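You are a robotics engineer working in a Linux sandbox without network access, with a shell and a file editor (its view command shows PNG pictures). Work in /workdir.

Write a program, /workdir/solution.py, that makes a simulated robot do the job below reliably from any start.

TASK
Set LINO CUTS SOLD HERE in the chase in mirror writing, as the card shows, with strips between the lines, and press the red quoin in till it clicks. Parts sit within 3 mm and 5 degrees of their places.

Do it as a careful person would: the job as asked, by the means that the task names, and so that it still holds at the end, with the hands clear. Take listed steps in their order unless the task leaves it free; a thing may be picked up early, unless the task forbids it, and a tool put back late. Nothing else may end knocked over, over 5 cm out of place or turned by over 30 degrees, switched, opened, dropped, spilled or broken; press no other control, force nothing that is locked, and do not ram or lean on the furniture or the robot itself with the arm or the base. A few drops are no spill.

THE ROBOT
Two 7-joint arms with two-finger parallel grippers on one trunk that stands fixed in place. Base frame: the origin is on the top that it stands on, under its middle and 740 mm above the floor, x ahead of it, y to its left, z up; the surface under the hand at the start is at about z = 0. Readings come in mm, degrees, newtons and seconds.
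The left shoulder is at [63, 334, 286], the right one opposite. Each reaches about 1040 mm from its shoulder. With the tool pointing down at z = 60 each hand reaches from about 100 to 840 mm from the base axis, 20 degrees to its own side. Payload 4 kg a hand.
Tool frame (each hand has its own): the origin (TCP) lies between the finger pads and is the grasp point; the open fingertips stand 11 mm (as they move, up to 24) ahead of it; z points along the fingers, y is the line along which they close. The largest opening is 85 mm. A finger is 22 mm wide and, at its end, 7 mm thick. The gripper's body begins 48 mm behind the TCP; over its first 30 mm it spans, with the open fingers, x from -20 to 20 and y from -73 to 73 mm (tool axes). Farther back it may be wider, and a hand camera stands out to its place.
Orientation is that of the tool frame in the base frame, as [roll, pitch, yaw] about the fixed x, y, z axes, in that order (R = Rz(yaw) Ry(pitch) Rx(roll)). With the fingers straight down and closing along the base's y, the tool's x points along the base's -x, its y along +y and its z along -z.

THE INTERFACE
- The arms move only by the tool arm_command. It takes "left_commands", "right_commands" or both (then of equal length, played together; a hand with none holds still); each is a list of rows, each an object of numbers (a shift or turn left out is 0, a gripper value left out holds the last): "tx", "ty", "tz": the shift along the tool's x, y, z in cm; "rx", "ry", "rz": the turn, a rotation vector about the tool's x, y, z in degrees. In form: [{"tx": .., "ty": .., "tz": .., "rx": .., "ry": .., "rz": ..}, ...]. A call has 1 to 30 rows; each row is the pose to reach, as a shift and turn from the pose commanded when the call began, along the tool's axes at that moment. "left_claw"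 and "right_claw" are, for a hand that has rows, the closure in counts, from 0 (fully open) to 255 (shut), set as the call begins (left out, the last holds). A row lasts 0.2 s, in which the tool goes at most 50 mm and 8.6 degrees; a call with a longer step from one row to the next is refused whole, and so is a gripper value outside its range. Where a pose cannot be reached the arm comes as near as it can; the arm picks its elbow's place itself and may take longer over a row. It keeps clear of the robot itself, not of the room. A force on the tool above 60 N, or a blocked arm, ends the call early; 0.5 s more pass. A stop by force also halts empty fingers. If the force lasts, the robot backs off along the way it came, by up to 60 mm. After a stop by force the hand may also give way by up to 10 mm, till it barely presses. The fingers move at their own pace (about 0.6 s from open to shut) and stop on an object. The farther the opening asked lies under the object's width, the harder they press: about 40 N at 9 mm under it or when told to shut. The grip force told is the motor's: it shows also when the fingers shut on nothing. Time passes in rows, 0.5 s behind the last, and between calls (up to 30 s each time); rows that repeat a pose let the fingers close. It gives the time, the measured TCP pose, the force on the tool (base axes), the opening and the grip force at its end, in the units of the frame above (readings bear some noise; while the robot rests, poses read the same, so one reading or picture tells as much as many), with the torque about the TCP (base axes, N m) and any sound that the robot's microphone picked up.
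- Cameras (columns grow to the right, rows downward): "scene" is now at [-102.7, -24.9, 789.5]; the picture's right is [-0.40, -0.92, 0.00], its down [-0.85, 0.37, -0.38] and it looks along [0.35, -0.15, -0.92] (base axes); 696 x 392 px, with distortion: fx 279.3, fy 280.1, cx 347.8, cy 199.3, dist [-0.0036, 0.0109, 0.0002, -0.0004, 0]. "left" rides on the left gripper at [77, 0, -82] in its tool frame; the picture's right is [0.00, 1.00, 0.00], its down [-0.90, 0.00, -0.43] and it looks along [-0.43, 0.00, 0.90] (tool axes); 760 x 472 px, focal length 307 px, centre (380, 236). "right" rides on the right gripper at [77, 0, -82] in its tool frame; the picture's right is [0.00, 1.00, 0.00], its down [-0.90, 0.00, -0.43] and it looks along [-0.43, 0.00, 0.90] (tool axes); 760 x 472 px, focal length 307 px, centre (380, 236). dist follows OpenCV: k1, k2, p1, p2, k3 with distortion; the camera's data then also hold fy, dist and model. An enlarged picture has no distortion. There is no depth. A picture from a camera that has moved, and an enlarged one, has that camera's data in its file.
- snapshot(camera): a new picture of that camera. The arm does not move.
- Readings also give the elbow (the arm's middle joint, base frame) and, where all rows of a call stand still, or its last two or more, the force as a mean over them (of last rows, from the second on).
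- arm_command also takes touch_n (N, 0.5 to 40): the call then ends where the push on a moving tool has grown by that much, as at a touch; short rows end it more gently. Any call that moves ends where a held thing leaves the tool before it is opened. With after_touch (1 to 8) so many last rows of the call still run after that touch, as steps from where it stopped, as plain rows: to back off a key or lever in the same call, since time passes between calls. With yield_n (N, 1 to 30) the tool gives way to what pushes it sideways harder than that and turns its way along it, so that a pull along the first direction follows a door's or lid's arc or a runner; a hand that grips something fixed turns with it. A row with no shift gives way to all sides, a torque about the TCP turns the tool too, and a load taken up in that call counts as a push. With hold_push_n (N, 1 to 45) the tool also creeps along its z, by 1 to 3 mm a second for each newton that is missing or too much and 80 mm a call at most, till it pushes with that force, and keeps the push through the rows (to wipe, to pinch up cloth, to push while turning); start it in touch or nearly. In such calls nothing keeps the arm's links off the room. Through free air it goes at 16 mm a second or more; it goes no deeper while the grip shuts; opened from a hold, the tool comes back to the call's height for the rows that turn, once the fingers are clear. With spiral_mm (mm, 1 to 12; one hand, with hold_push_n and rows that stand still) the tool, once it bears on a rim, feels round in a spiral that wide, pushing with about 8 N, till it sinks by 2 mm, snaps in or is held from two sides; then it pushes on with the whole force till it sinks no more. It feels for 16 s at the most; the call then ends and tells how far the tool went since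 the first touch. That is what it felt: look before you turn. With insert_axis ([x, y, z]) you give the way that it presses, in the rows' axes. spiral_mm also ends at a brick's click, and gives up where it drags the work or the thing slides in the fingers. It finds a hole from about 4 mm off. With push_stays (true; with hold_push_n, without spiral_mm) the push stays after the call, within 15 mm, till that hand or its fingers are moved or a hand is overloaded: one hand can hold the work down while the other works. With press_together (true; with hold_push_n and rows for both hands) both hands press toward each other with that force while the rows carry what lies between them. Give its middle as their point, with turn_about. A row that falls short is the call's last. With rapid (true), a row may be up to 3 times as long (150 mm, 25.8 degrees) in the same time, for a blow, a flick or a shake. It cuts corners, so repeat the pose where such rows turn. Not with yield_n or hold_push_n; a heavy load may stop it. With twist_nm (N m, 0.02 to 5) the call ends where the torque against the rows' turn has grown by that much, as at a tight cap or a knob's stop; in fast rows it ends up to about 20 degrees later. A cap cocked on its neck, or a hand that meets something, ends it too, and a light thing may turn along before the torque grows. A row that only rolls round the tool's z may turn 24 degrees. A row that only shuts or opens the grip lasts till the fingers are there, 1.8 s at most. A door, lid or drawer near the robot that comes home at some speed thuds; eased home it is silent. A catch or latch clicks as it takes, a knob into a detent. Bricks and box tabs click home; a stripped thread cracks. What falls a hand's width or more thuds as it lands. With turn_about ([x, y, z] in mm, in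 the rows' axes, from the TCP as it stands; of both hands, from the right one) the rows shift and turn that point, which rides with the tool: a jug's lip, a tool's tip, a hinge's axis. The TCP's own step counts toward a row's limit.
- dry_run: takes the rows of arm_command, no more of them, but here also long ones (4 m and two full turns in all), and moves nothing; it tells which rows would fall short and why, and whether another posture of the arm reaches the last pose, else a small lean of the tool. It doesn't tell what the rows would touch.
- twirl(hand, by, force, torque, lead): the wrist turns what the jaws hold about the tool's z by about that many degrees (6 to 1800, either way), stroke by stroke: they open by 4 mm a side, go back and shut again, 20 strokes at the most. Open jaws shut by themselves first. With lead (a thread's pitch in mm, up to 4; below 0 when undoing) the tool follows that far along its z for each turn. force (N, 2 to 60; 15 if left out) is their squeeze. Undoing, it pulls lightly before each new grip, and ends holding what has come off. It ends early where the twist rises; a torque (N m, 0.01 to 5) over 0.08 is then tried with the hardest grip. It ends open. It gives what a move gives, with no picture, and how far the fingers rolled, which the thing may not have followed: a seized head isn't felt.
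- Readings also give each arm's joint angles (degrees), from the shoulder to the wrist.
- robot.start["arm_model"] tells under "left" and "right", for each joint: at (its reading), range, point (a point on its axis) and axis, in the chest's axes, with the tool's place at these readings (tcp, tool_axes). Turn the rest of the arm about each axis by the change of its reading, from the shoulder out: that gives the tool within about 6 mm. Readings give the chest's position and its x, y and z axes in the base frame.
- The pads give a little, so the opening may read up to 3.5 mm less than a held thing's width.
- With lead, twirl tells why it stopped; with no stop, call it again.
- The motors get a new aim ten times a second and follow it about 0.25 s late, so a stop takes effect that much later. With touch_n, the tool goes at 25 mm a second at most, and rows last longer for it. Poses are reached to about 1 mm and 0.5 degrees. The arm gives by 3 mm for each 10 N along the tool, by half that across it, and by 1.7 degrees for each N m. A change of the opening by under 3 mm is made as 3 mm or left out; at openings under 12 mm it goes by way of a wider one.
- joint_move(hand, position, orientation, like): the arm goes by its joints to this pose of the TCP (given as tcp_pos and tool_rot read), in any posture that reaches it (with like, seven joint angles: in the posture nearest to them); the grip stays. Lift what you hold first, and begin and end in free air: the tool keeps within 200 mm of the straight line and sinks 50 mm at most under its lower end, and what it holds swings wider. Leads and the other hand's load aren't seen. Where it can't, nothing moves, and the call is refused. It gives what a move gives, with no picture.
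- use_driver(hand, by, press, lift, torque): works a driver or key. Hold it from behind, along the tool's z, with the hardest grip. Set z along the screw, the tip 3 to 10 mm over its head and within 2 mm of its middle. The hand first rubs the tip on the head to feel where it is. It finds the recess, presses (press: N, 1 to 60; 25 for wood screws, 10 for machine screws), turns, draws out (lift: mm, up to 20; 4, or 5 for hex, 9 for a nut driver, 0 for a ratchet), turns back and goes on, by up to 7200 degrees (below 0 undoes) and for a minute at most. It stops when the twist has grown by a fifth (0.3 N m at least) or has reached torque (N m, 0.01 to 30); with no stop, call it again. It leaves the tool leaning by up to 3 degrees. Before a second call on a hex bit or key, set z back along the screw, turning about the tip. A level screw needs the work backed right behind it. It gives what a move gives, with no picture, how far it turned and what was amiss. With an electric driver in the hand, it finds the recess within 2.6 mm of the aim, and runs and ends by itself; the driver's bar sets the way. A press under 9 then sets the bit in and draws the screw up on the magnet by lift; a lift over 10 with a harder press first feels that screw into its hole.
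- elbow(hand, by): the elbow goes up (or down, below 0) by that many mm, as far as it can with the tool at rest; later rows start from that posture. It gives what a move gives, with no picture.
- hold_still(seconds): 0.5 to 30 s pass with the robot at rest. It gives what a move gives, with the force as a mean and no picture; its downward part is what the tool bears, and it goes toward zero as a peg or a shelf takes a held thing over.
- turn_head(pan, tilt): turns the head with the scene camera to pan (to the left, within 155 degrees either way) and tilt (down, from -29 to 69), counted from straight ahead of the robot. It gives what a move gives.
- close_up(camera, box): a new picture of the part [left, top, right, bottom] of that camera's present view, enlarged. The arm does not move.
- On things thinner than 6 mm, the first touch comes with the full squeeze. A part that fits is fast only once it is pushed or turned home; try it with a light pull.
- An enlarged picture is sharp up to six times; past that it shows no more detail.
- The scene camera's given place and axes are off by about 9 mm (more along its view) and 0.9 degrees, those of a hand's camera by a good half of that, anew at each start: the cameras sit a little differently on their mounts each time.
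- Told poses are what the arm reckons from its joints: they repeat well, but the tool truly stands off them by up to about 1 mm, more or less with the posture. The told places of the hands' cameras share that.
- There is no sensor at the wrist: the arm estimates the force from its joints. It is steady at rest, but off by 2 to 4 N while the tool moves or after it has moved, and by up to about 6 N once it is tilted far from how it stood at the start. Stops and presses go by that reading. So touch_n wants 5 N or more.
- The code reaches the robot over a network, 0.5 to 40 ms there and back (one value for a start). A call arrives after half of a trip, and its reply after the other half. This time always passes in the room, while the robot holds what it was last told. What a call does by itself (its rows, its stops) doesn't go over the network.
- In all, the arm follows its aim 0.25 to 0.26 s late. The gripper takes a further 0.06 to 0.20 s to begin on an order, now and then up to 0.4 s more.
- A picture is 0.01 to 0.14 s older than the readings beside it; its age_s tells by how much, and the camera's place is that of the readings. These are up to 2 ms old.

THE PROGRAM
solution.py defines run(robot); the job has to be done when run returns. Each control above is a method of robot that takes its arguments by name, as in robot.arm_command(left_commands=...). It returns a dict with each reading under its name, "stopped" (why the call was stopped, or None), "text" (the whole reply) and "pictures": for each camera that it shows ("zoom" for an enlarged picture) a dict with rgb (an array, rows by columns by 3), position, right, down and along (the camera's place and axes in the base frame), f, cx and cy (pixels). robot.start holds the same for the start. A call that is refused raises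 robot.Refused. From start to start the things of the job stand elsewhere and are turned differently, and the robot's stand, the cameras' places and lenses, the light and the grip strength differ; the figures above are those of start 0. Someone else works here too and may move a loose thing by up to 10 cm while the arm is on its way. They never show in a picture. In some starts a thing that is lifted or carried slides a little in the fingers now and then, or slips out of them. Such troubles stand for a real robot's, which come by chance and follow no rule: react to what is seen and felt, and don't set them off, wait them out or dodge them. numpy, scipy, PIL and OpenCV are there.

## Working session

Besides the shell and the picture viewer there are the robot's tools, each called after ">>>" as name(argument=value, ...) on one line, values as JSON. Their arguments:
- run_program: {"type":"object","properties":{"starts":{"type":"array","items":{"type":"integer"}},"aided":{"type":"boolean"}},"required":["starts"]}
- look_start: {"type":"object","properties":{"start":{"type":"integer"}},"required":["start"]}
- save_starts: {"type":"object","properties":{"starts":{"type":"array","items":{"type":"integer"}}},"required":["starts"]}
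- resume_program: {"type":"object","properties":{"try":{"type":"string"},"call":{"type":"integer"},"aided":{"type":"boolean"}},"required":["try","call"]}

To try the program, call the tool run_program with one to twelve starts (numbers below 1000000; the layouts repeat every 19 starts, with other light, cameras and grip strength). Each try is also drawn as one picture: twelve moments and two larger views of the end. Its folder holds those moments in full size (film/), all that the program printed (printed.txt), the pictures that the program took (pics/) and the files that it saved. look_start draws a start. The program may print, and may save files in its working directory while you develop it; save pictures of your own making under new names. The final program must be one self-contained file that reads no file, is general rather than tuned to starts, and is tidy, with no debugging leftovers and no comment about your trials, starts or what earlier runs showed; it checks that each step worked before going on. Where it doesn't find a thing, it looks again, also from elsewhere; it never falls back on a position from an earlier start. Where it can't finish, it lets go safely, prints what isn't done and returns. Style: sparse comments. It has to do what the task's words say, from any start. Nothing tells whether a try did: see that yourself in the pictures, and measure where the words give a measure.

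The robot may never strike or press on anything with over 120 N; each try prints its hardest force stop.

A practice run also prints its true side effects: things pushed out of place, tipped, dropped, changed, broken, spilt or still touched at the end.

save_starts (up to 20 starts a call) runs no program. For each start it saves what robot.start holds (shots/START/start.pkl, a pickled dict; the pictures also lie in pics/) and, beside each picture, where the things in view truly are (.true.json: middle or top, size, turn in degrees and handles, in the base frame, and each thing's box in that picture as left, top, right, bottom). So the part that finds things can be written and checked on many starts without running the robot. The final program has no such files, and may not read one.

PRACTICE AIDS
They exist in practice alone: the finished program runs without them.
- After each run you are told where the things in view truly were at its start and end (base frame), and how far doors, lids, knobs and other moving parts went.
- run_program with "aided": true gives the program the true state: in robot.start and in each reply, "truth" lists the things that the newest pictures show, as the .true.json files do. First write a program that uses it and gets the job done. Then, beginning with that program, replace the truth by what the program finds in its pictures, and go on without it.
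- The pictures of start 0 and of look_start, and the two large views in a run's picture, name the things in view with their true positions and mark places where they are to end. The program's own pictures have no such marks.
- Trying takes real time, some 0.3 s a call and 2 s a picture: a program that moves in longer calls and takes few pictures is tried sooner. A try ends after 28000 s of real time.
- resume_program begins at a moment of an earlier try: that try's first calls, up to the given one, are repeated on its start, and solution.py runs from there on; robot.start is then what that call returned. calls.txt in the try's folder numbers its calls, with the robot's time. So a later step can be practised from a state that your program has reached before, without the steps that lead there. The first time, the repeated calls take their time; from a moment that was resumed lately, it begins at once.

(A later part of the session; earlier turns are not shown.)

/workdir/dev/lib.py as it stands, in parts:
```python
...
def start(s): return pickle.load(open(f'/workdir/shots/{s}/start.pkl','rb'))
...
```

View /workdir/start0/pics/000_scene.png

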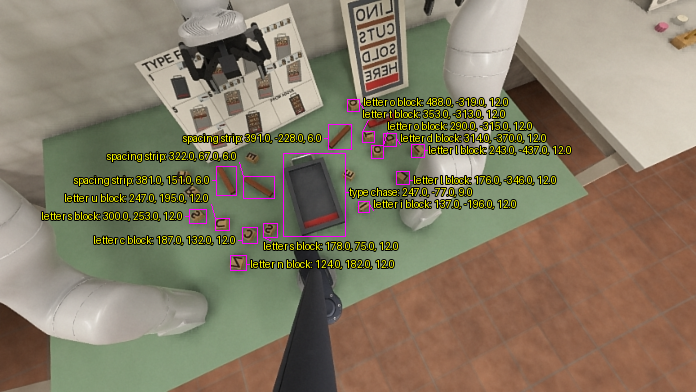

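```bash
cd /workdir && cut -c1-220 runs/006_start6/printed.txt | head -70; python3 - <<'E'
import pickle
d=pickle.load(open('shots/0/start.pkl','rb'))
for k,v in d.items():
    if k=='pictures': print({c:list(p) for c,p in v.items()})
    else: print(k, str(v)[:1500])
E
```

```text
go 2.2 [420.0, 250.7, 200.3] [-179.9, -0.2, -119.9] [-0.5, -1.2, -0.2] 85.2 None [8.6, 15.6, -4.3, 109.7, 1.2, 54.7, 106.5]
go 5.1 [420.5, 249.9, 200.4] [-179.8, 0.2, -30.1] [-1.8, -0.1, 0.2] 85.2 None [23.7, 15.5, 14.0, 110.1, -4.3, 55.0, 22.3]
elbow 5.9 [420.6, 250.0, 200.4] [-179.8, 0.1, -30.2] [-1.8, -0.1, 0.2] 85.2 None [23.7, 15.5, 13.9, 110.1, -4.3, 55.0, 22.4]
go 8.9 [419.5, 250.1, 199.9] [179.9, 0.1, 59.9] [0.0, 0.1, 0.1] 85.2 None [36.2, 16.2, 30.2, 110.9, -10.0, 55.3, -61.2]
go 11.6 [420.4, 248.8, 199.9] [179.9, 0.0, 140.6] [-0.2, -1.1, -1.0] 85.2 None [51.2, 19.6, 50.3, 111.1, -17.7, 57.3, -133.4]
go 15.9 [419.5, 250.6, 200.0] [180.0, 0.3, -10.5] [-1.0, -0.6, 0.5] 85.2 None [24.5, 15.6, 15.3, 110.1, -5.0, 55.2, 3.6]
go 20.3 [419.9, 250.8, 200.0] [-179.8, 0.3, -160.0] [-1.5, -0.4, -0.5] 85.2 None [1.9, 15.9, -12.8, 109.9, 4.3, 54.3, 143.3]
go 24.2 [420.4, 249.8, 199.1] [179.7, 0.3, -30.0] [-1.2, -1.2, 0.3] 85.2 None [21.8, 15.7, 12.0, 109.9, -4.2, 55.1, 22.2]
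go 26.7 [399.4, -100.5, 198.7] [-179.8, 0.1, -29.9] [-0.7, 0.6, -0.1] 85.2 None [55.0, 37.3, 6.0, 73.6, -3.7, 69.5, -18.9]
go 30.6 [330.8, 500.3, 200.1] [-180.0, 0.0, -29.9] [-0.3, -0.7, -0.8] 85.2 None [-3.8, 10.1, 33.3, 118.7, -6.9, 53.1, 70.7]
go 32.9 [242.5, 483.6, 159.9] [-178.6, -19.3, -8.3] [0.1, 0.3, 0.6] 85.2 None [-44.6, -1.2, 19.1, 145.2, -33.5, 33.0, 99.6]
jm 35.2 [300.4, 477.7, 149.9] [-179.9, 0.0, -90.1] [-0.9, -0.1, -0.2] 85.2 None [-23.3, 10.5, 9.8, 129.3, -2.8, 40.2, 125.2]
go 36.6 [244.2, 511.9, 105.5] [-179.9, -25.8, -89.9] [1.2, -1.0, -0.8] 85.2 None [-57.2, 28.9, 4.0, 120.2, -17.5, 55.1, 164.0]
go 39.9 [449.9, 200.6, 148.1] [179.9, 0.4, -89.9] [-0.7, -0.6, 1.1] 85.2 None [19.1, 25.0, 0.9, 106.8, 0.0, 48.4, 71.7]
go 42.3 [420.1, -260.6, 234.7] [-180.0, 0.3, 118.8] [0.3, -2.4, -0.1] 85.2 None [55.7, 73.2, 127.5, 107.9, -59.1, 117.4, -175.4]
go 43.0 [418.9, -259.8, 233.0] [179.8, -0.2, 118.8] [0.1, -2.6, 0.1] 85.2 None [55.7, 73.1, 127.2, 108.4, -59.2, 117.4, -175.2]
go 43.8 [417.9, -258.1, 230.4] [179.6, -0.7, 118.3] [-0.2, -1.8, -0.2] 85.2 None [55.7, 73.2, 127.0, 108.7, -59.4, 117.6, -175.6]
go 45.4 [418.1, -370.4, 113.1] [179.7, -0.2, 96.7] [-0.8, 1.0, -0.1] 85.2 None [36.9, 89.4, 122.3, 120.5, -72.0, 117.4, -175.3]
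go 46.1 [417.1, -377.8, 92.2] [179.8, -0.2, 95.7] [0.5, 0.5, 0.7] 85.2 None [35.8, 92.2, 120.9, 121.8, -74.8, 117.4, -175.3]
w 47.3 [417.0, -377.5, 92.2] [179.7, -0.2, 95.7] [0.5, 0.5, 0.7] 85.2 None [35.8, 92.2, 120.9, 121.9, -74.8, 117.3, -175.3]
touch0 50.8 [416.8, -377.7, 77.1] [179.7, -0.2, 95.7] [-0.2, 0.0, 0.8] 85.2 None [35.9, 94.3, 119.7, 122.7, -77.0, 117.4, -175.5]
  hold 51.8 [416.8, -377.7, 77.2] [179.7, -0.2, 95.7] [-0.2, 0.1, 0.9] 85.2 None [35.9, 94.3, 119.7, 122.8, -77.0, 117.4, -175.5]
up 52.6 [416.6, -378.0, 78.3] [179.7, -0.2, 95.7] [0.2, -0.3, 1.2] 85.2 None [35.9, 94.2, 119.8, 122.7, -76.9, 117.4, -175.4]
up 53.3 [416.8, -377.9, 79.1] [179.7, -0.2, 95.7] [-0.2, 0.3, 0.6] 85.2 None [35.9, 94.0, 119.9, 122.6, -76.7, 117.4, -175.4]
up 54.0 [416.5, -377.6, 89.4] [179.6, -0.2, 95.7] [0.5, 0.7, 0.4] 85.2 None [35.8, 92.6, 120.7, 122.2, -75.2, 117.4, -175.2]
go 55.2 [416.0, -382.0, 79.6] [179.6, -0.2, 94.9] [0.2, 0.6, 1.2] 45.2 None [35.3, 93.6, 119.6, 122.8, -76.6, 116.9, -175.5]
w 56.4 [416.0, -382.0, 79.6] [179.6, -0.2, 94.9] [0.2, 0.6, 1.2] 45.2 None [35.3, 93.6, 119.6, 122.8, -76.6, 116.9, -175.5]
touch120 60.7 [415.7, -382.3, 64.6] [179.6, -0.2, 94.9] [-0.3, -0.5, 0.1] 45.2 None [35.4, 95.7, 118.4, 123.6, -78.9, 117.0, -175.8]
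  hold 61.7 [415.7, -382.3, 64.5] [179.6, -0.2, 94.9] [-0.4, -0.4, 0.0] 45.2 None [35.4, 95.8, 118.4, 123.6, -78.9, 117.0, -175.8]
up 62.4 [416.3, -382.3, 65.9] [179.7, -0.2, 94.9] [-0.2, -0.7, -0.2] 45.2 None [35.4, 95.6, 118.5, 123.4, -78.7, 117.0, -175.9]
up 63.1 [416.3, -382.2, 67.0] [179.6, -0.2, 94.9] [-0.1, -0.6, -0.3] 45.2 None [35.4, 95.4, 118.6, 123.3, -78.6, 117.0, -175.9]
up 63.9 [416.5, -382.0, 76.7] [179.6, -0.2, 94.9] [-1.3, 0.2, 0.3] 45.2 None [35.3, 94.1, 119.4, 122.8, -77.1, 117.0, -175.7]
go 65.9 [414.6, -386.4, 68.8] [179.1, -0.2, 94.4] [-2.1, -0.3, 2.1] 30.4 None [34.6, 95.3, 119.0, 123.9, -78.5, 117.2, -175.1]
w 67.0 [414.7, -386.4, 68.9] [179.1, -0.2, 94.4] [-2.1, -0.3, 2.1] 30.4 None [34.6, 95.3, 119.0, 123.9, -78.5, 117.2, -175.1]
touch165 70.5 [414.6, -386.7, 54.8] [179.1, -0.2, 94.4] [-1.2, 0.3, 1.0] 30.4 None [34.8, 96.8, 117.4, 124.5, -80.6, 116.7, -175.5]
  hold 71.6 [414.7, -386.7, 54.9] [179.1, -0.3, 94.4] [-1.1, 0.3, 1.0] 30.4 None [34.8, 96.8, 117.5, 124.5, -80.6, 116.7, -175.5]
up 72.3 [414.7, -386.7, 54.9] [179.1, -0.3, 94.4] [-1.1, 0.4, 1.0] 30.4 None [34.8, 96.8, 117.5, 124.5, -80.6, 116.7, -175.5]
up 73.0 [414.5, -386.8, 55.9] [179.1, -0.3, 94.4] [-1.1, 0.6, 0.7] 30.4 None [34.8, 96.7, 117.5, 124.5, -80.4, 116.7, -175.5]
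up 73.8 [414.6, -386.6, 66.5] [179.1, -0.2, 94.4] [0.3, -1.8, 1.3] 30.4 None [34.7, 95.2, 118.5, 124.0, -78.8, 116.7, -175.1]
go 74.5 [414.5, -388.8, 61.6] [179.1, -0.8, 93.9] [-1.0, -0.4, 2.3] 15.2 None [33.9, 96.1, 118.1, 124.0, -79.6, 117.4, -175.2]
w 75.6 [414.4, -388.8, 61.5] [179.2, -0.7, 93.9] [-0.9, -0.4, 2.3] 15.2 None [33.9, 96.1, 118.2, 124.0, -79.6, 117.4, -175.2]
touch210 79.3 [413.7, -388.2, 47.7] [179.2, -0.7, 94.4] [-0.7, -0.3, 2.9] 15.2 None [34.1, 98.1, 117.1, 124.7, -81.7, 117.6, -175.1]
  hold 80.3 [413.8, -388.2, 47.9] [179.2, -0.7, 94.4] [-0.7, -0.3, 2.9] 15.2 None [34.1, 98.0, 117.1, 124.7, -81.7, 117.6, -175.1]
up 81.2 [413.9, -388.1, 48.8] [179.2, -0.7, 94.4] [-0.4, 0.3, 2.1] 15.2 None [34.1, 97.9, 117.2, 124.7, -81.6, 117.6, -175.1]
up 82.1 [413.8, -388.1, 48.7] [179.2, -0.7, 94.4] [-0.4, 0.3, 1.9] 15.2 None [34.1, 97.9, 117.2, 124.7, -81.6, 117.6, -175.1]
up 82.8 [414.6, -388.6, 59.0] [179.2, -0.7, 93.9] [-1.1, 1.0, 0.5] 15.2 None [33.9, 96.5, 118.0, 124.1, -80.0, 117.6, -175.4]
go 84.0 [413.8, -390.1, 56.9] [179.2, -0.7, 94.0] [-1.4, 1.6, -0.1] 0.0 None [33.7, 96.7, 117.8, 124.3, -80.2, 117.4, -175.0]
w 85.2 [413.8, -390.1, 56.9] [179.2, -0.7, 94.0] [-1.4, 1.6, -0.1] 0.0 None [33.7, 96.7, 117.8, 124.3, -80.2, 117.4, -175.0]
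touch255 88.9 [412.8, -389.0, 43.5] [179.2, -0.7, 94.0] [-1.8, -0.6, -1.1] 0.0 None [34.3, 98.1, 116.1, 125.0, -82.2, 116.8, -175.6]
  hold 89.9 [412.8, -389.0, 43.6] [179.2, -0.7, 94.0] [-1.7, -0.6, -1.0] 0.0 None [34.3, 98.1, 116.2, 125.0, -82.2, 116.8, -175.6]
up 90.8 [412.8, -389.0, 43.6] [179.2, -0.7, 94.0] [-1.8, -0.6, -1.1] 0.0 None [34.3, 98.1, 116.1, 125.0, -82.2, 116.8, -175.6]
up 91.7 [412.7, -389.0, 44.5] [179.2, -0.7, 94.0] [-1.5, -0.2, -0.8] 0.0 None [34.3, 98.0, 116.2, 125.0, -82.0, 116.8, -175.5]
up 92.4 [413.9, -389.5, 54.3] [179.2, -0.7, 94.0] [-1.3, 0.1, -0.6] 0.0 None [33.8, 97.1, 117.6, 124.4, -80.7, 117.5, -175.2]
e: [-1.3, 0.1, -0.6]
right_torque: [-0.02, -0.15, -0.15]
right_finger_gap: 0.0
right_gripper_force: 27.6
right_joint angles: [33.8, 97.1, 117.6, 124.4, -80.7, 117.5, -175.2]
right_elbow: [413.9, -109.9, 227.9]
right joints allow a turn about the tool's z of: [0.0, -360.0]
chest position: [-0.0, 0.0, 285.8]
chest axes: [[1.0, 0.0, 0.0], [0.0, 1.0, 0.0], [0.0, 0.0, 1.0]]
head pan, tilt: [11.2, 58.6]
go 93.6 [411.2, -383.3, 62.2] [179.2, -0.7, 94.0] [-0.4, -0.2, -1.4] 30.0 None [34.7, 96.1, 118.5, 124.7, -79.0, 117.6, -175.2]
go 94.4 [411.1, -382.4, 63.4] [179.2, -0.7, 94.0] [-0.6, 0.2, -0.5] 30.0 None [34.9, 96.0, 118.7, 124.7, -78.8, 117.6, -175.2]
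go 96.4 [401.0, 200.0, 259.3] [179.8, 0.0, -89.9] [-1.2, 0.2, -0.3] 85.2 None [20.0, 10.9, -0.7, 103.5, 0.1, 65.7, 69.2]
go 98.6 [399.9, 134.1, 233.4] [-179.1, 56.0, -89.4] [-3.3, 1.7, 1.0] 85.2 None [54.7, 45.8, 2.9, 77.5, 30.0, 103.4, 32.3]
go 99.3 [410.4, -382.2, 63.3] [179.2, -0.7, 94.0] [-0.9, -0.2, -0.6] 30.0 None [34.9, 95.9, 118.6, 124.8, -78.7, 117.6, -175.1]
go 101.3 [400.1, 199.4, 260.1] [179.7, 0.0, -90.2] [-0.5, -0.7, 0.1] 85.2 None [18.9, 10.9, -2.1, 103.4, 0.3, 66.0, 69.1]
go 103.0 [300.1, 140.6, 58.9] [-179.7, 0.1, -80.1] [-0.2, 0.5, 0.4] 0.0 None [36.5, 27.0, -2.4, 131.6, 3.8, 21.4, 37.9]
stopped None
text clock: 0.0
left_tcp_pos: [375.6, -9.2, 346.0]
left_tool_rot: [-180.0, 0.0, -180.0]
left_contact_force: [0.0, 0.0, 0.0]
left_torque: [0.0, 0.0, 0.0]
left_finger_gap: 85.2
left_gripper_force: 0.1
left_joint angles: [33.7, 22.4, -20.8, 72.8, 7.8, 86.2, 126.5]
left_elbow: [194.9, 246.8, 676.1]
right_tcp_pos: [466.2, -556.5, 298.6]
right_tool_rot: [179.9, 0.0, -180.0]
right_contact_force: [0.0, 0.0, 0.0]
right_torque: [0.0, 0.0, 0.0]
right_finger_gap: 85.2
right_gripper_force: 0.1
right_joint angles: [-7.4, 23.7, 33.6, 81.2, -13.1, 79.1, -138.8]
right_elbow: [230.0, -358.9, 669.9]
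chest position: [0.1, 0.0, 285.8]
chest axes: [[1.0, -0.0004, 0.0], [0.0004, 1.0, 0.0], [0.0, 0.0, 1.0]]
head pan, tilt: [-23.5, 67.4]
clock 0.0
left_tcp_pos [375.6, -9.2, 346.0]
left_tool_rot [-180.0, 0.0, -180.0]
left_contact_force [0.0, 0.0, 0.0]
left_torque [0.0, 0.0, 0.0]
left_finger_gap 85.2
left_gripper_force 0.1
left_joint angles [33.7, 22.4, -20.8, 72.8, 7.8, 86.2, 126.5]
left_elbow [194.9, 246.8, 676.1]
right_tcp_pos [466.2, -556.5, 298.6]
right_tool_rot [179.9, 0.0, -180.0]
right_contact_force [0.0, 0.0, 0.0]
right_torque [0.0, 0.0, 0.0]
right_finger_gap 85.2
right_gripper_force 0.1
right_joint angles [-7.4, 23.7, 33.6, 81.2, -13.1, 79.1, -138.8]
right_elbow [230.0, -358.9, 669.9]
chest position [0.1, 0.0, 285.8]
chest axes [[1.0, -0.0004, 0.0], [0.0004, 1.0, 0.0], [0.0, 0.0, 1.0]]
head pan, tilt [-23.5, 67.4]
{'scene': ['position', 'right', 'down', 'along', 'f', 'cx', 'cy', 'fy', 'dist', 'model', 'age_s', 'rgb'], 'right': ['position', 'right', 'down', 'along', 'f', 'cx', 'cy', 'age_s', 'rgb'], 'left': ['position', 'right', 'down', 'along', 'f', 'cx', 'cy', 'age_s', 'rgb']}
arm_model {'left': {'at': [33.66, 22.38, -20.79, 72.81, 7.76, 86.2, 126.5], 'range': [[-175.0, 175.0], [-126.0, 126.0], [-175.0, 175.0], [2.0, 145.0], [-175.0, 175.0], [-117.0, 117.0], [-175.0, 175.0]], 'point': [[60.0, 330.0, -128.3], [63.0, 334.5, 0.0], [133.2, 295.4, 194.6], [194.8, 247.2, 390.0], [313.4, 76.2, 376.9], [376.1, -8.9, 369.9], [375.9, -9.0, 202.4]], 'axis': [[0.0, 0.0, -1.0], [0.5542, 0.8324, 0.0], [0.3169, -0.211, 0.9247], [0.7913, 0.5963, -0.1351], [0.5932, -0.8023, -0.0667], [0.8041, 0.5945, -0.0004], [-0.0005, 0.0001, -1.0]], 'slides': [False, False, False, False, False, False, False], 'tcp': [375.8, -9.0, 60.4], 'tool_axes': [[-1.0, 0.0004, 0.0005], [0.0004, 1.0, 0.0001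], [-0.0005, 0.0001, -1.0]]}, 'right': {'at': [-7.4, 23.75, 33.56, 81.15, -13.14, 79.09, -138.8], 'range': [[-175.0, 175.0], [-126.0, 126.0], [-175.0, 175.0], [2.0, 145.0], [-175.0, 175.0], [-117.0, 117.0], [-175.0, 175.0]], 'point': [[60.0, -330.0, -128.3], [59.3, -335.3, 0.0], [142.5, -352.6, 192.6], [230.4, -358.6, 383.8], [388.2, -488.5, 342.6], [466.6, -556.9, 322.4], [466.5, -556.5, 154.9]], 'axis': [[0.0, 0.0, 1.0], [0.1287, 0.9917, 0.0], [-0.3993, 0.0518, -0.9153], [0.6091, 0.7613, -0.2226], [-0.7385, 0.6467, 0.1908], [0.6588, 0.7523, 0.0006], [0.0008, -0.0014, 1.0]], 'slides': [False, False, False, False, False, False, False], 'tcp': [466.4, -556.3, 12.9], 'tool_axes': [[-1.0, 0.0003, 0.0008], [0.0003, 1.0, 0.0014], [-0.0008, 0.0014, -1.0]]}}
```

```bash
cd /workdir && time python3 dev/t1.py
```

```text
0 chase (array([18.38, 13.02]), np.float64(0.2)) ['sheet', 'card'] 2.8s -w -w D -w -w O (E) (E) U S (R) (T) s s s (quoin) (quoin) -w -w -w -w O T -s -s s (quoin) (quoin)
1 chase (array([7.5 , 5.74]), np.float64(0.7)) ['sheet', 'card'] 1.8s -w D (E) L I (H) N U s s s (quoin) D (E) L I -s s -q -q (quoin)
2 chase (array([-7.67,  8.92]), np.float64(-1.0)) ['sheet'] 0.8s -w (E) (R) T N -w -w U D -w C L -s s s -q (E) -w (R) -w -w N U D C L -s s s -q
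3 chase (array([-14.99,   2.26]), np.float64(0.6)) ['sheet', 'card'] 1.7s O E s -s -w O (quoin) (quoin)
4 chase (array([  8.54, -10.1 ]), np.float64(-1.9)) ['sheet', 'card'] 1.2s -w T (R) (E) -s O O -w T s (quoin) (quoin)
5 chase (array([ 20.41, -16.65]), np.float64(0.0)) ['sheet', 'card'] 1.1s -w U R S!!S,3 N -w -s s s E L O O -w s (quoin) (quoin)
6 chase (array([20.51, -3.34]), np.float64(-0.8)) ['sheet', 'card'] 1.5s -w -w L (E) (H) U -w -s s -s (quoin) (quoin) O -w L (E) (H) -s -s -s -q -q
7 chase (array([ 5.5 , 29.99]), np.float64(-0.3)) ['sheet', 'card'] 1.6s -w -w I T (E) -w -w C s s (quoin)
8 chase (array([ -1.36, -13.38]), np.float64(-2.0)) ['sheet', 'card'] 1.3s I D O L H U (E) (R) (S) -s s s s D O L -q -q
9 chase (array([  0.38, -11.03]), np.float64(-0.2)) ['sheet'] 1.6s -w -w L L (N) S!!S,4 (E) -w O -w -w U -w -s -s s (quoin) (quoin) (E) L L T D -w O -w -w -s -s -q -q
10 chase (array([-3.27,  3.55]), np.float64(-0.5)) ['sheet', 'card'] 1.3s I L -w -s -s s -q -w -w D I L -s -q
11 chase (array([  0.64, -28.58]), np.float64(-0.8)) ['sheet', 'card'] 1.4s (E) L N -w S -w -q -w -w -w -w -w I (E) O L -w -s -s -s s -q
12 chase (array([ 2.28, -6.32]), np.float64(-0.9)) ['sheet', 'card'] 1.3s -w N (R) S O -w D L -w -w -w (H) -w -w (E) s s s -s -q -q N (R) S!!S,3 O!!O,-86 -w -w D (H) I (E) -s s
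13 chase (array([-0.81, 12.97]), np.float64(-0.4)) ['sheet', 'card'] 1.7s -w -w (E) T -w -w -w I -w -w -s s (quoin) (quoin) L -w O D -w S T -w -w (R) S s -s (quoin) (quoin)
14 chase (array([-7.44, -5.77]), np.float64(-0.5)) ['sheet', 'card'] 1.0s T (E) S N U s s s (quoin) (quoin) T -w -q
15 chase (array([11.76, 12.27]), np.float64(0.4)) ['sheet', 'card'] 1.2s -w T -w L H -s -q O -w (E) (R) T D L -w s s -s -q
16 chase (array([ 1.16, -5.7 ]), np.float64(1.3)) ['sheet', 'card'] 1.7s -w (E) U (R) S s s s s -q O D (E) -w s s -q
17 chase (array([18.53, -3.06]), np.float64(-1.4)) ['sheet'] 1.6s -w S (H) L O -w -w -w -w (E) s s -s (quoin) -w S!!S,4 (H) -w O!!O,3 (I) -w (T) -w (R) (L) -w -w s -s -q
18 chase (array([ 5.86, -0.37]), np.float64(-0.2)) ['sheet', 'card'] 1.2s O L D (H) I L O (E) T (E) s -s -s -q -w -w -w -w -w O L D (H) I L -w (E) T -s -s s (quoin) -q
real	0m59.927s
user	0m55.493s
sys	0m1.517s
```

View /workdir/pics/a.png

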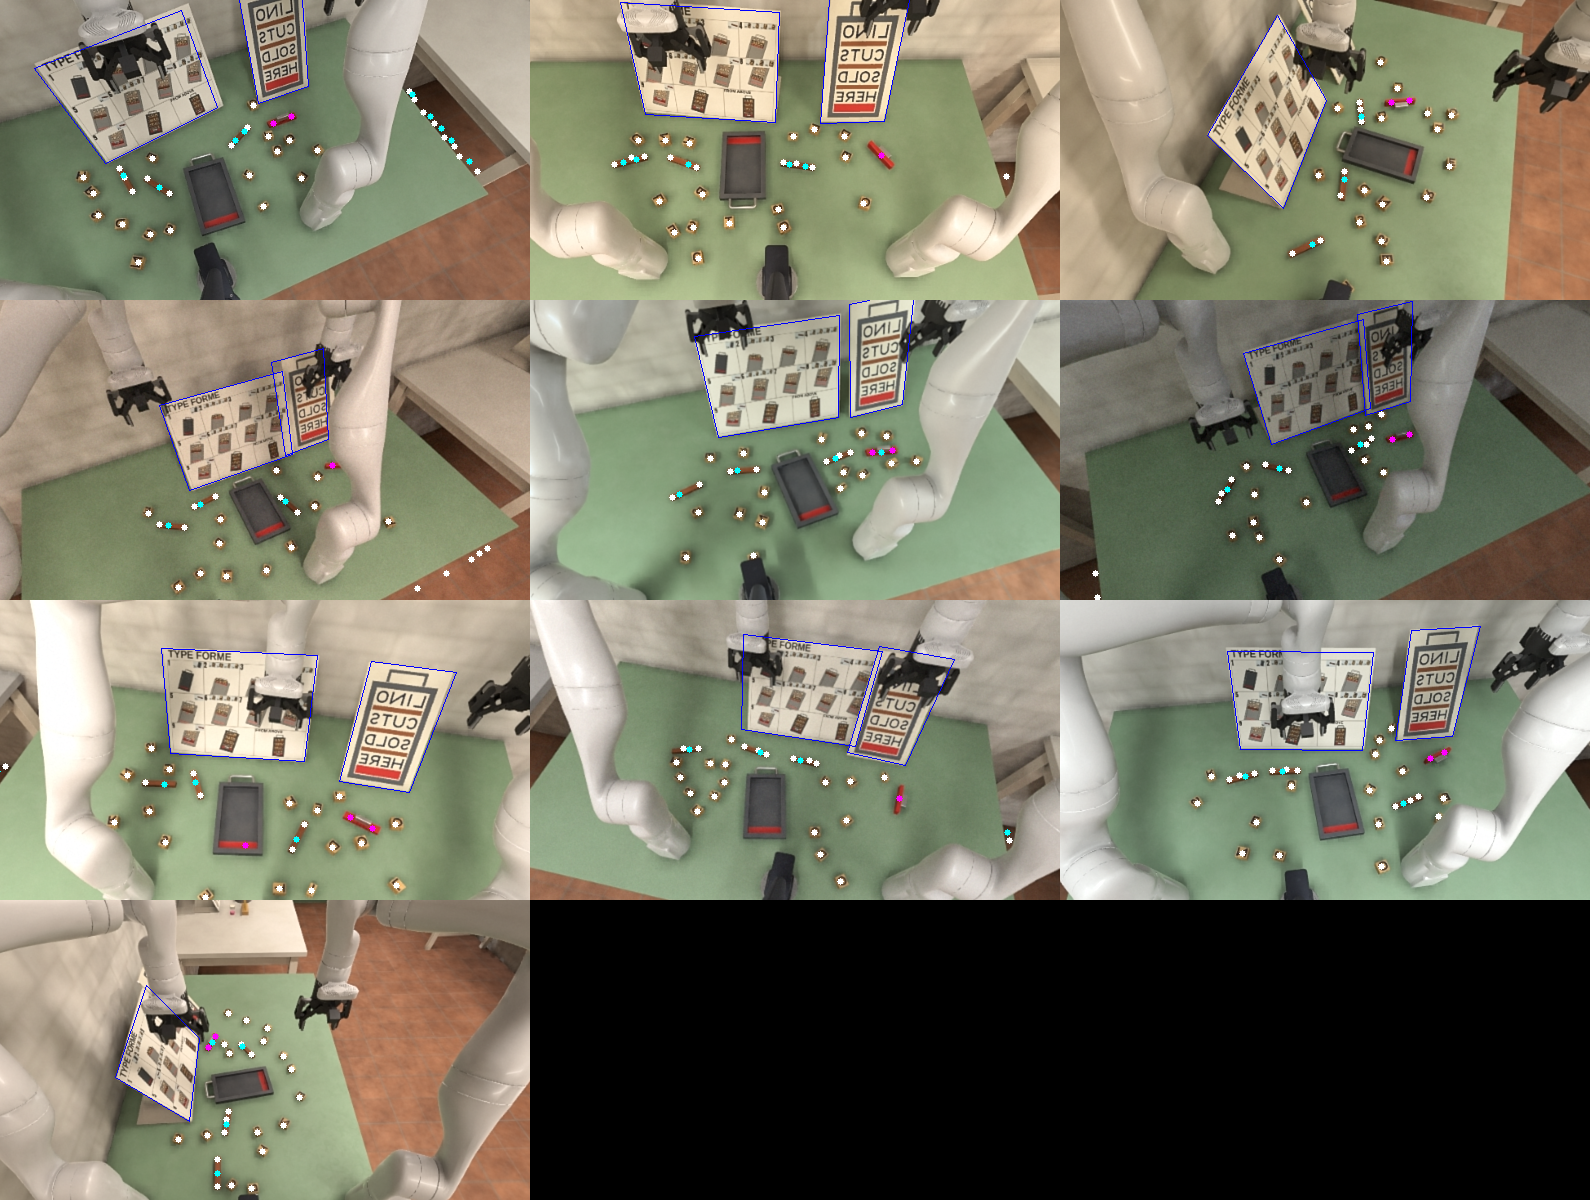

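View /workdir/pics/b.png

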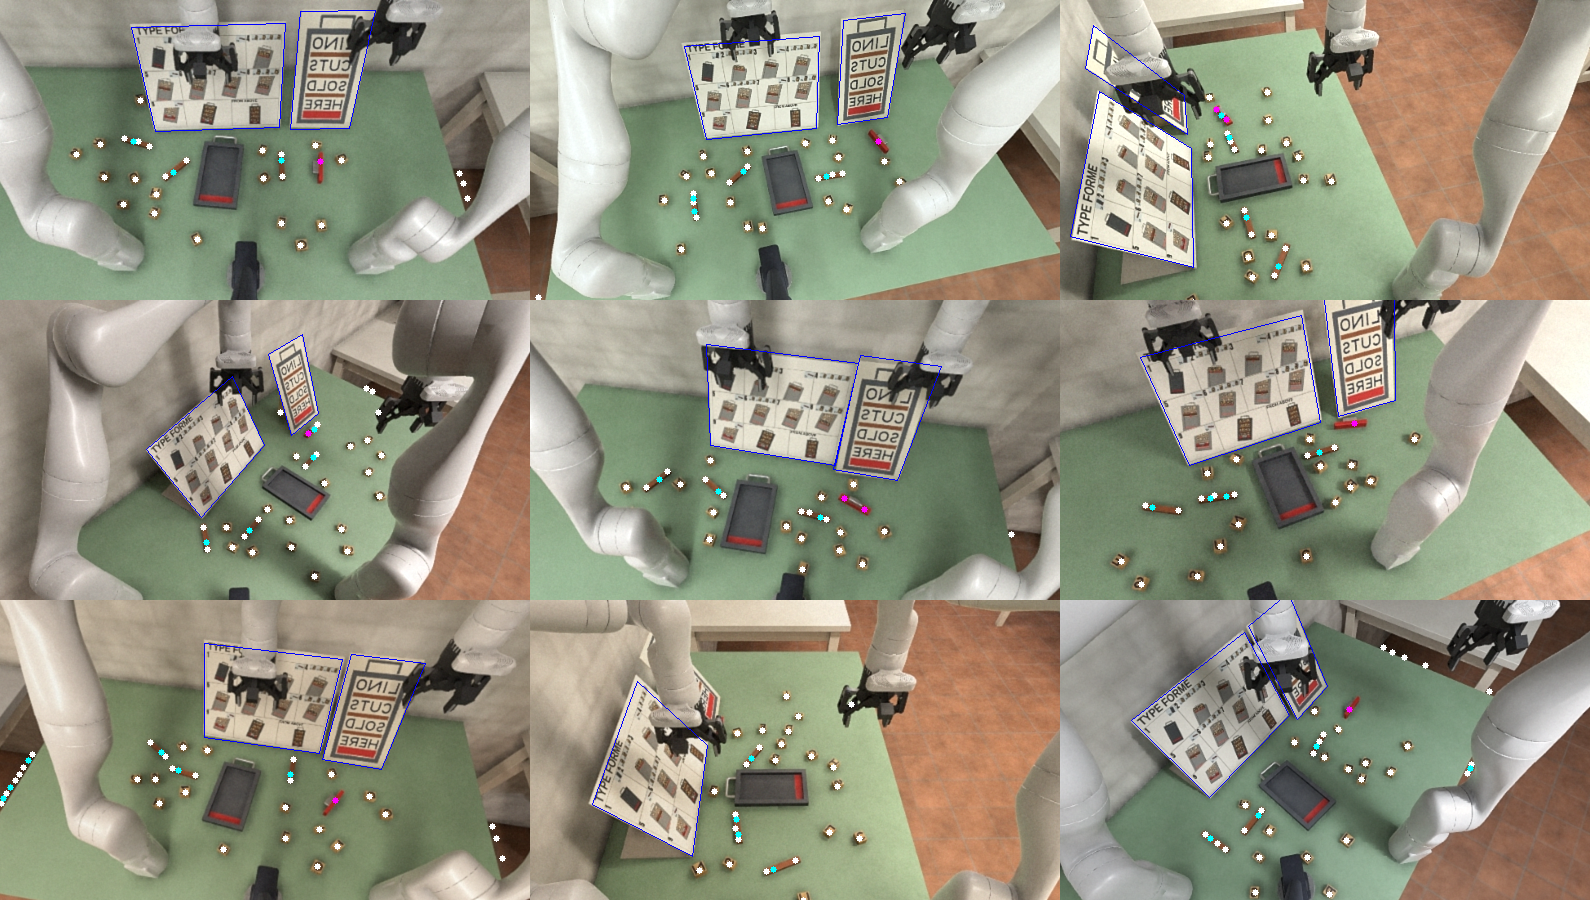

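```bash
cd /workdir && python3 - <<'E'
import json,glob
seen=set()
for f in sorted(glob.glob('shots/*/pics/000_*.true.json')):
    for x in json.load(open(f))['things']:
        k=(x['name'],str(x.get('size')))
        if k not in seen and ('letter' not in x['name'] or ' l ' in x['name']): seen.add(k); print({a:b for a,b in x.items()})
E
ls runs/006_start6/pics runs/006_start6/film; python3 - <<'E'
import cv2,numpy as np
a=[cv2.imread(f'/workdir/runs/006_start6/film/'+f) for f in sorted(__import__('os').listdir('/workdir/runs/006_start6/film'))]
print([x.shape for x in a])
cv2.imwrite('/workdir/pics/a.png',np.hstack([a[3],a[9]]))
E
```

```text
{'name': 'type chase', 'centre': [247.0, -77.0, 9.0], 'size': [129.0, 252.0, 18.0], 'yaw': -95.0, 'tilt': 0, 'foot_top_z': [0.0, 18.0], 'box': [267, 0, 384, 149]}
{'name': 'letter l block', 'centre': [176.0, -346.0, 12.0], 'size': [24.0, 30.0, 23.0], 'yaw': -63.0, 'tilt': 0, 'foot_top_z': [0.0, 23.0]}
{'name': 'spacing strip', 'centre': [322.0, 67.0, 6.0], 'size': [100.0, 16.0, 12.0], 'yaw': 34.0, 'tilt': 0, 'foot_top_z': [0.0, 12.0], 'box': [417, 67, 468, 145]}
runs/006_start6/film:
00_0s.png
01_12s.png
02_20s.png
03_33s.png
04_45s.png
05_56s.png
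06_62s.png
07_72s.png
08_85s.png
09_96s.png
10_103s.png
11_111s.png

runs/006_start6/pics:
000_left.json
000_left.png
000_right.json
000_right.png
000_scene.json
000_scene.png
017_left.json
017_left.png
020_zoom.json
020_zoom.png
025_zoom.json
025_zoom.png
027_zoom.json
027_zoom.png
078_left.json
078_left.png
080_left.json
080_left.png
[(400, 640, 3), (400, 640, 3), (400, 640, 3), (400, 640, 3), (400, 640, 3), (400, 640, 3), (400, 640, 3), (400, 640, 3), (400, 640, 3), (400, 640, 3), (400, 640, 3), (400, 640, 3)]
```

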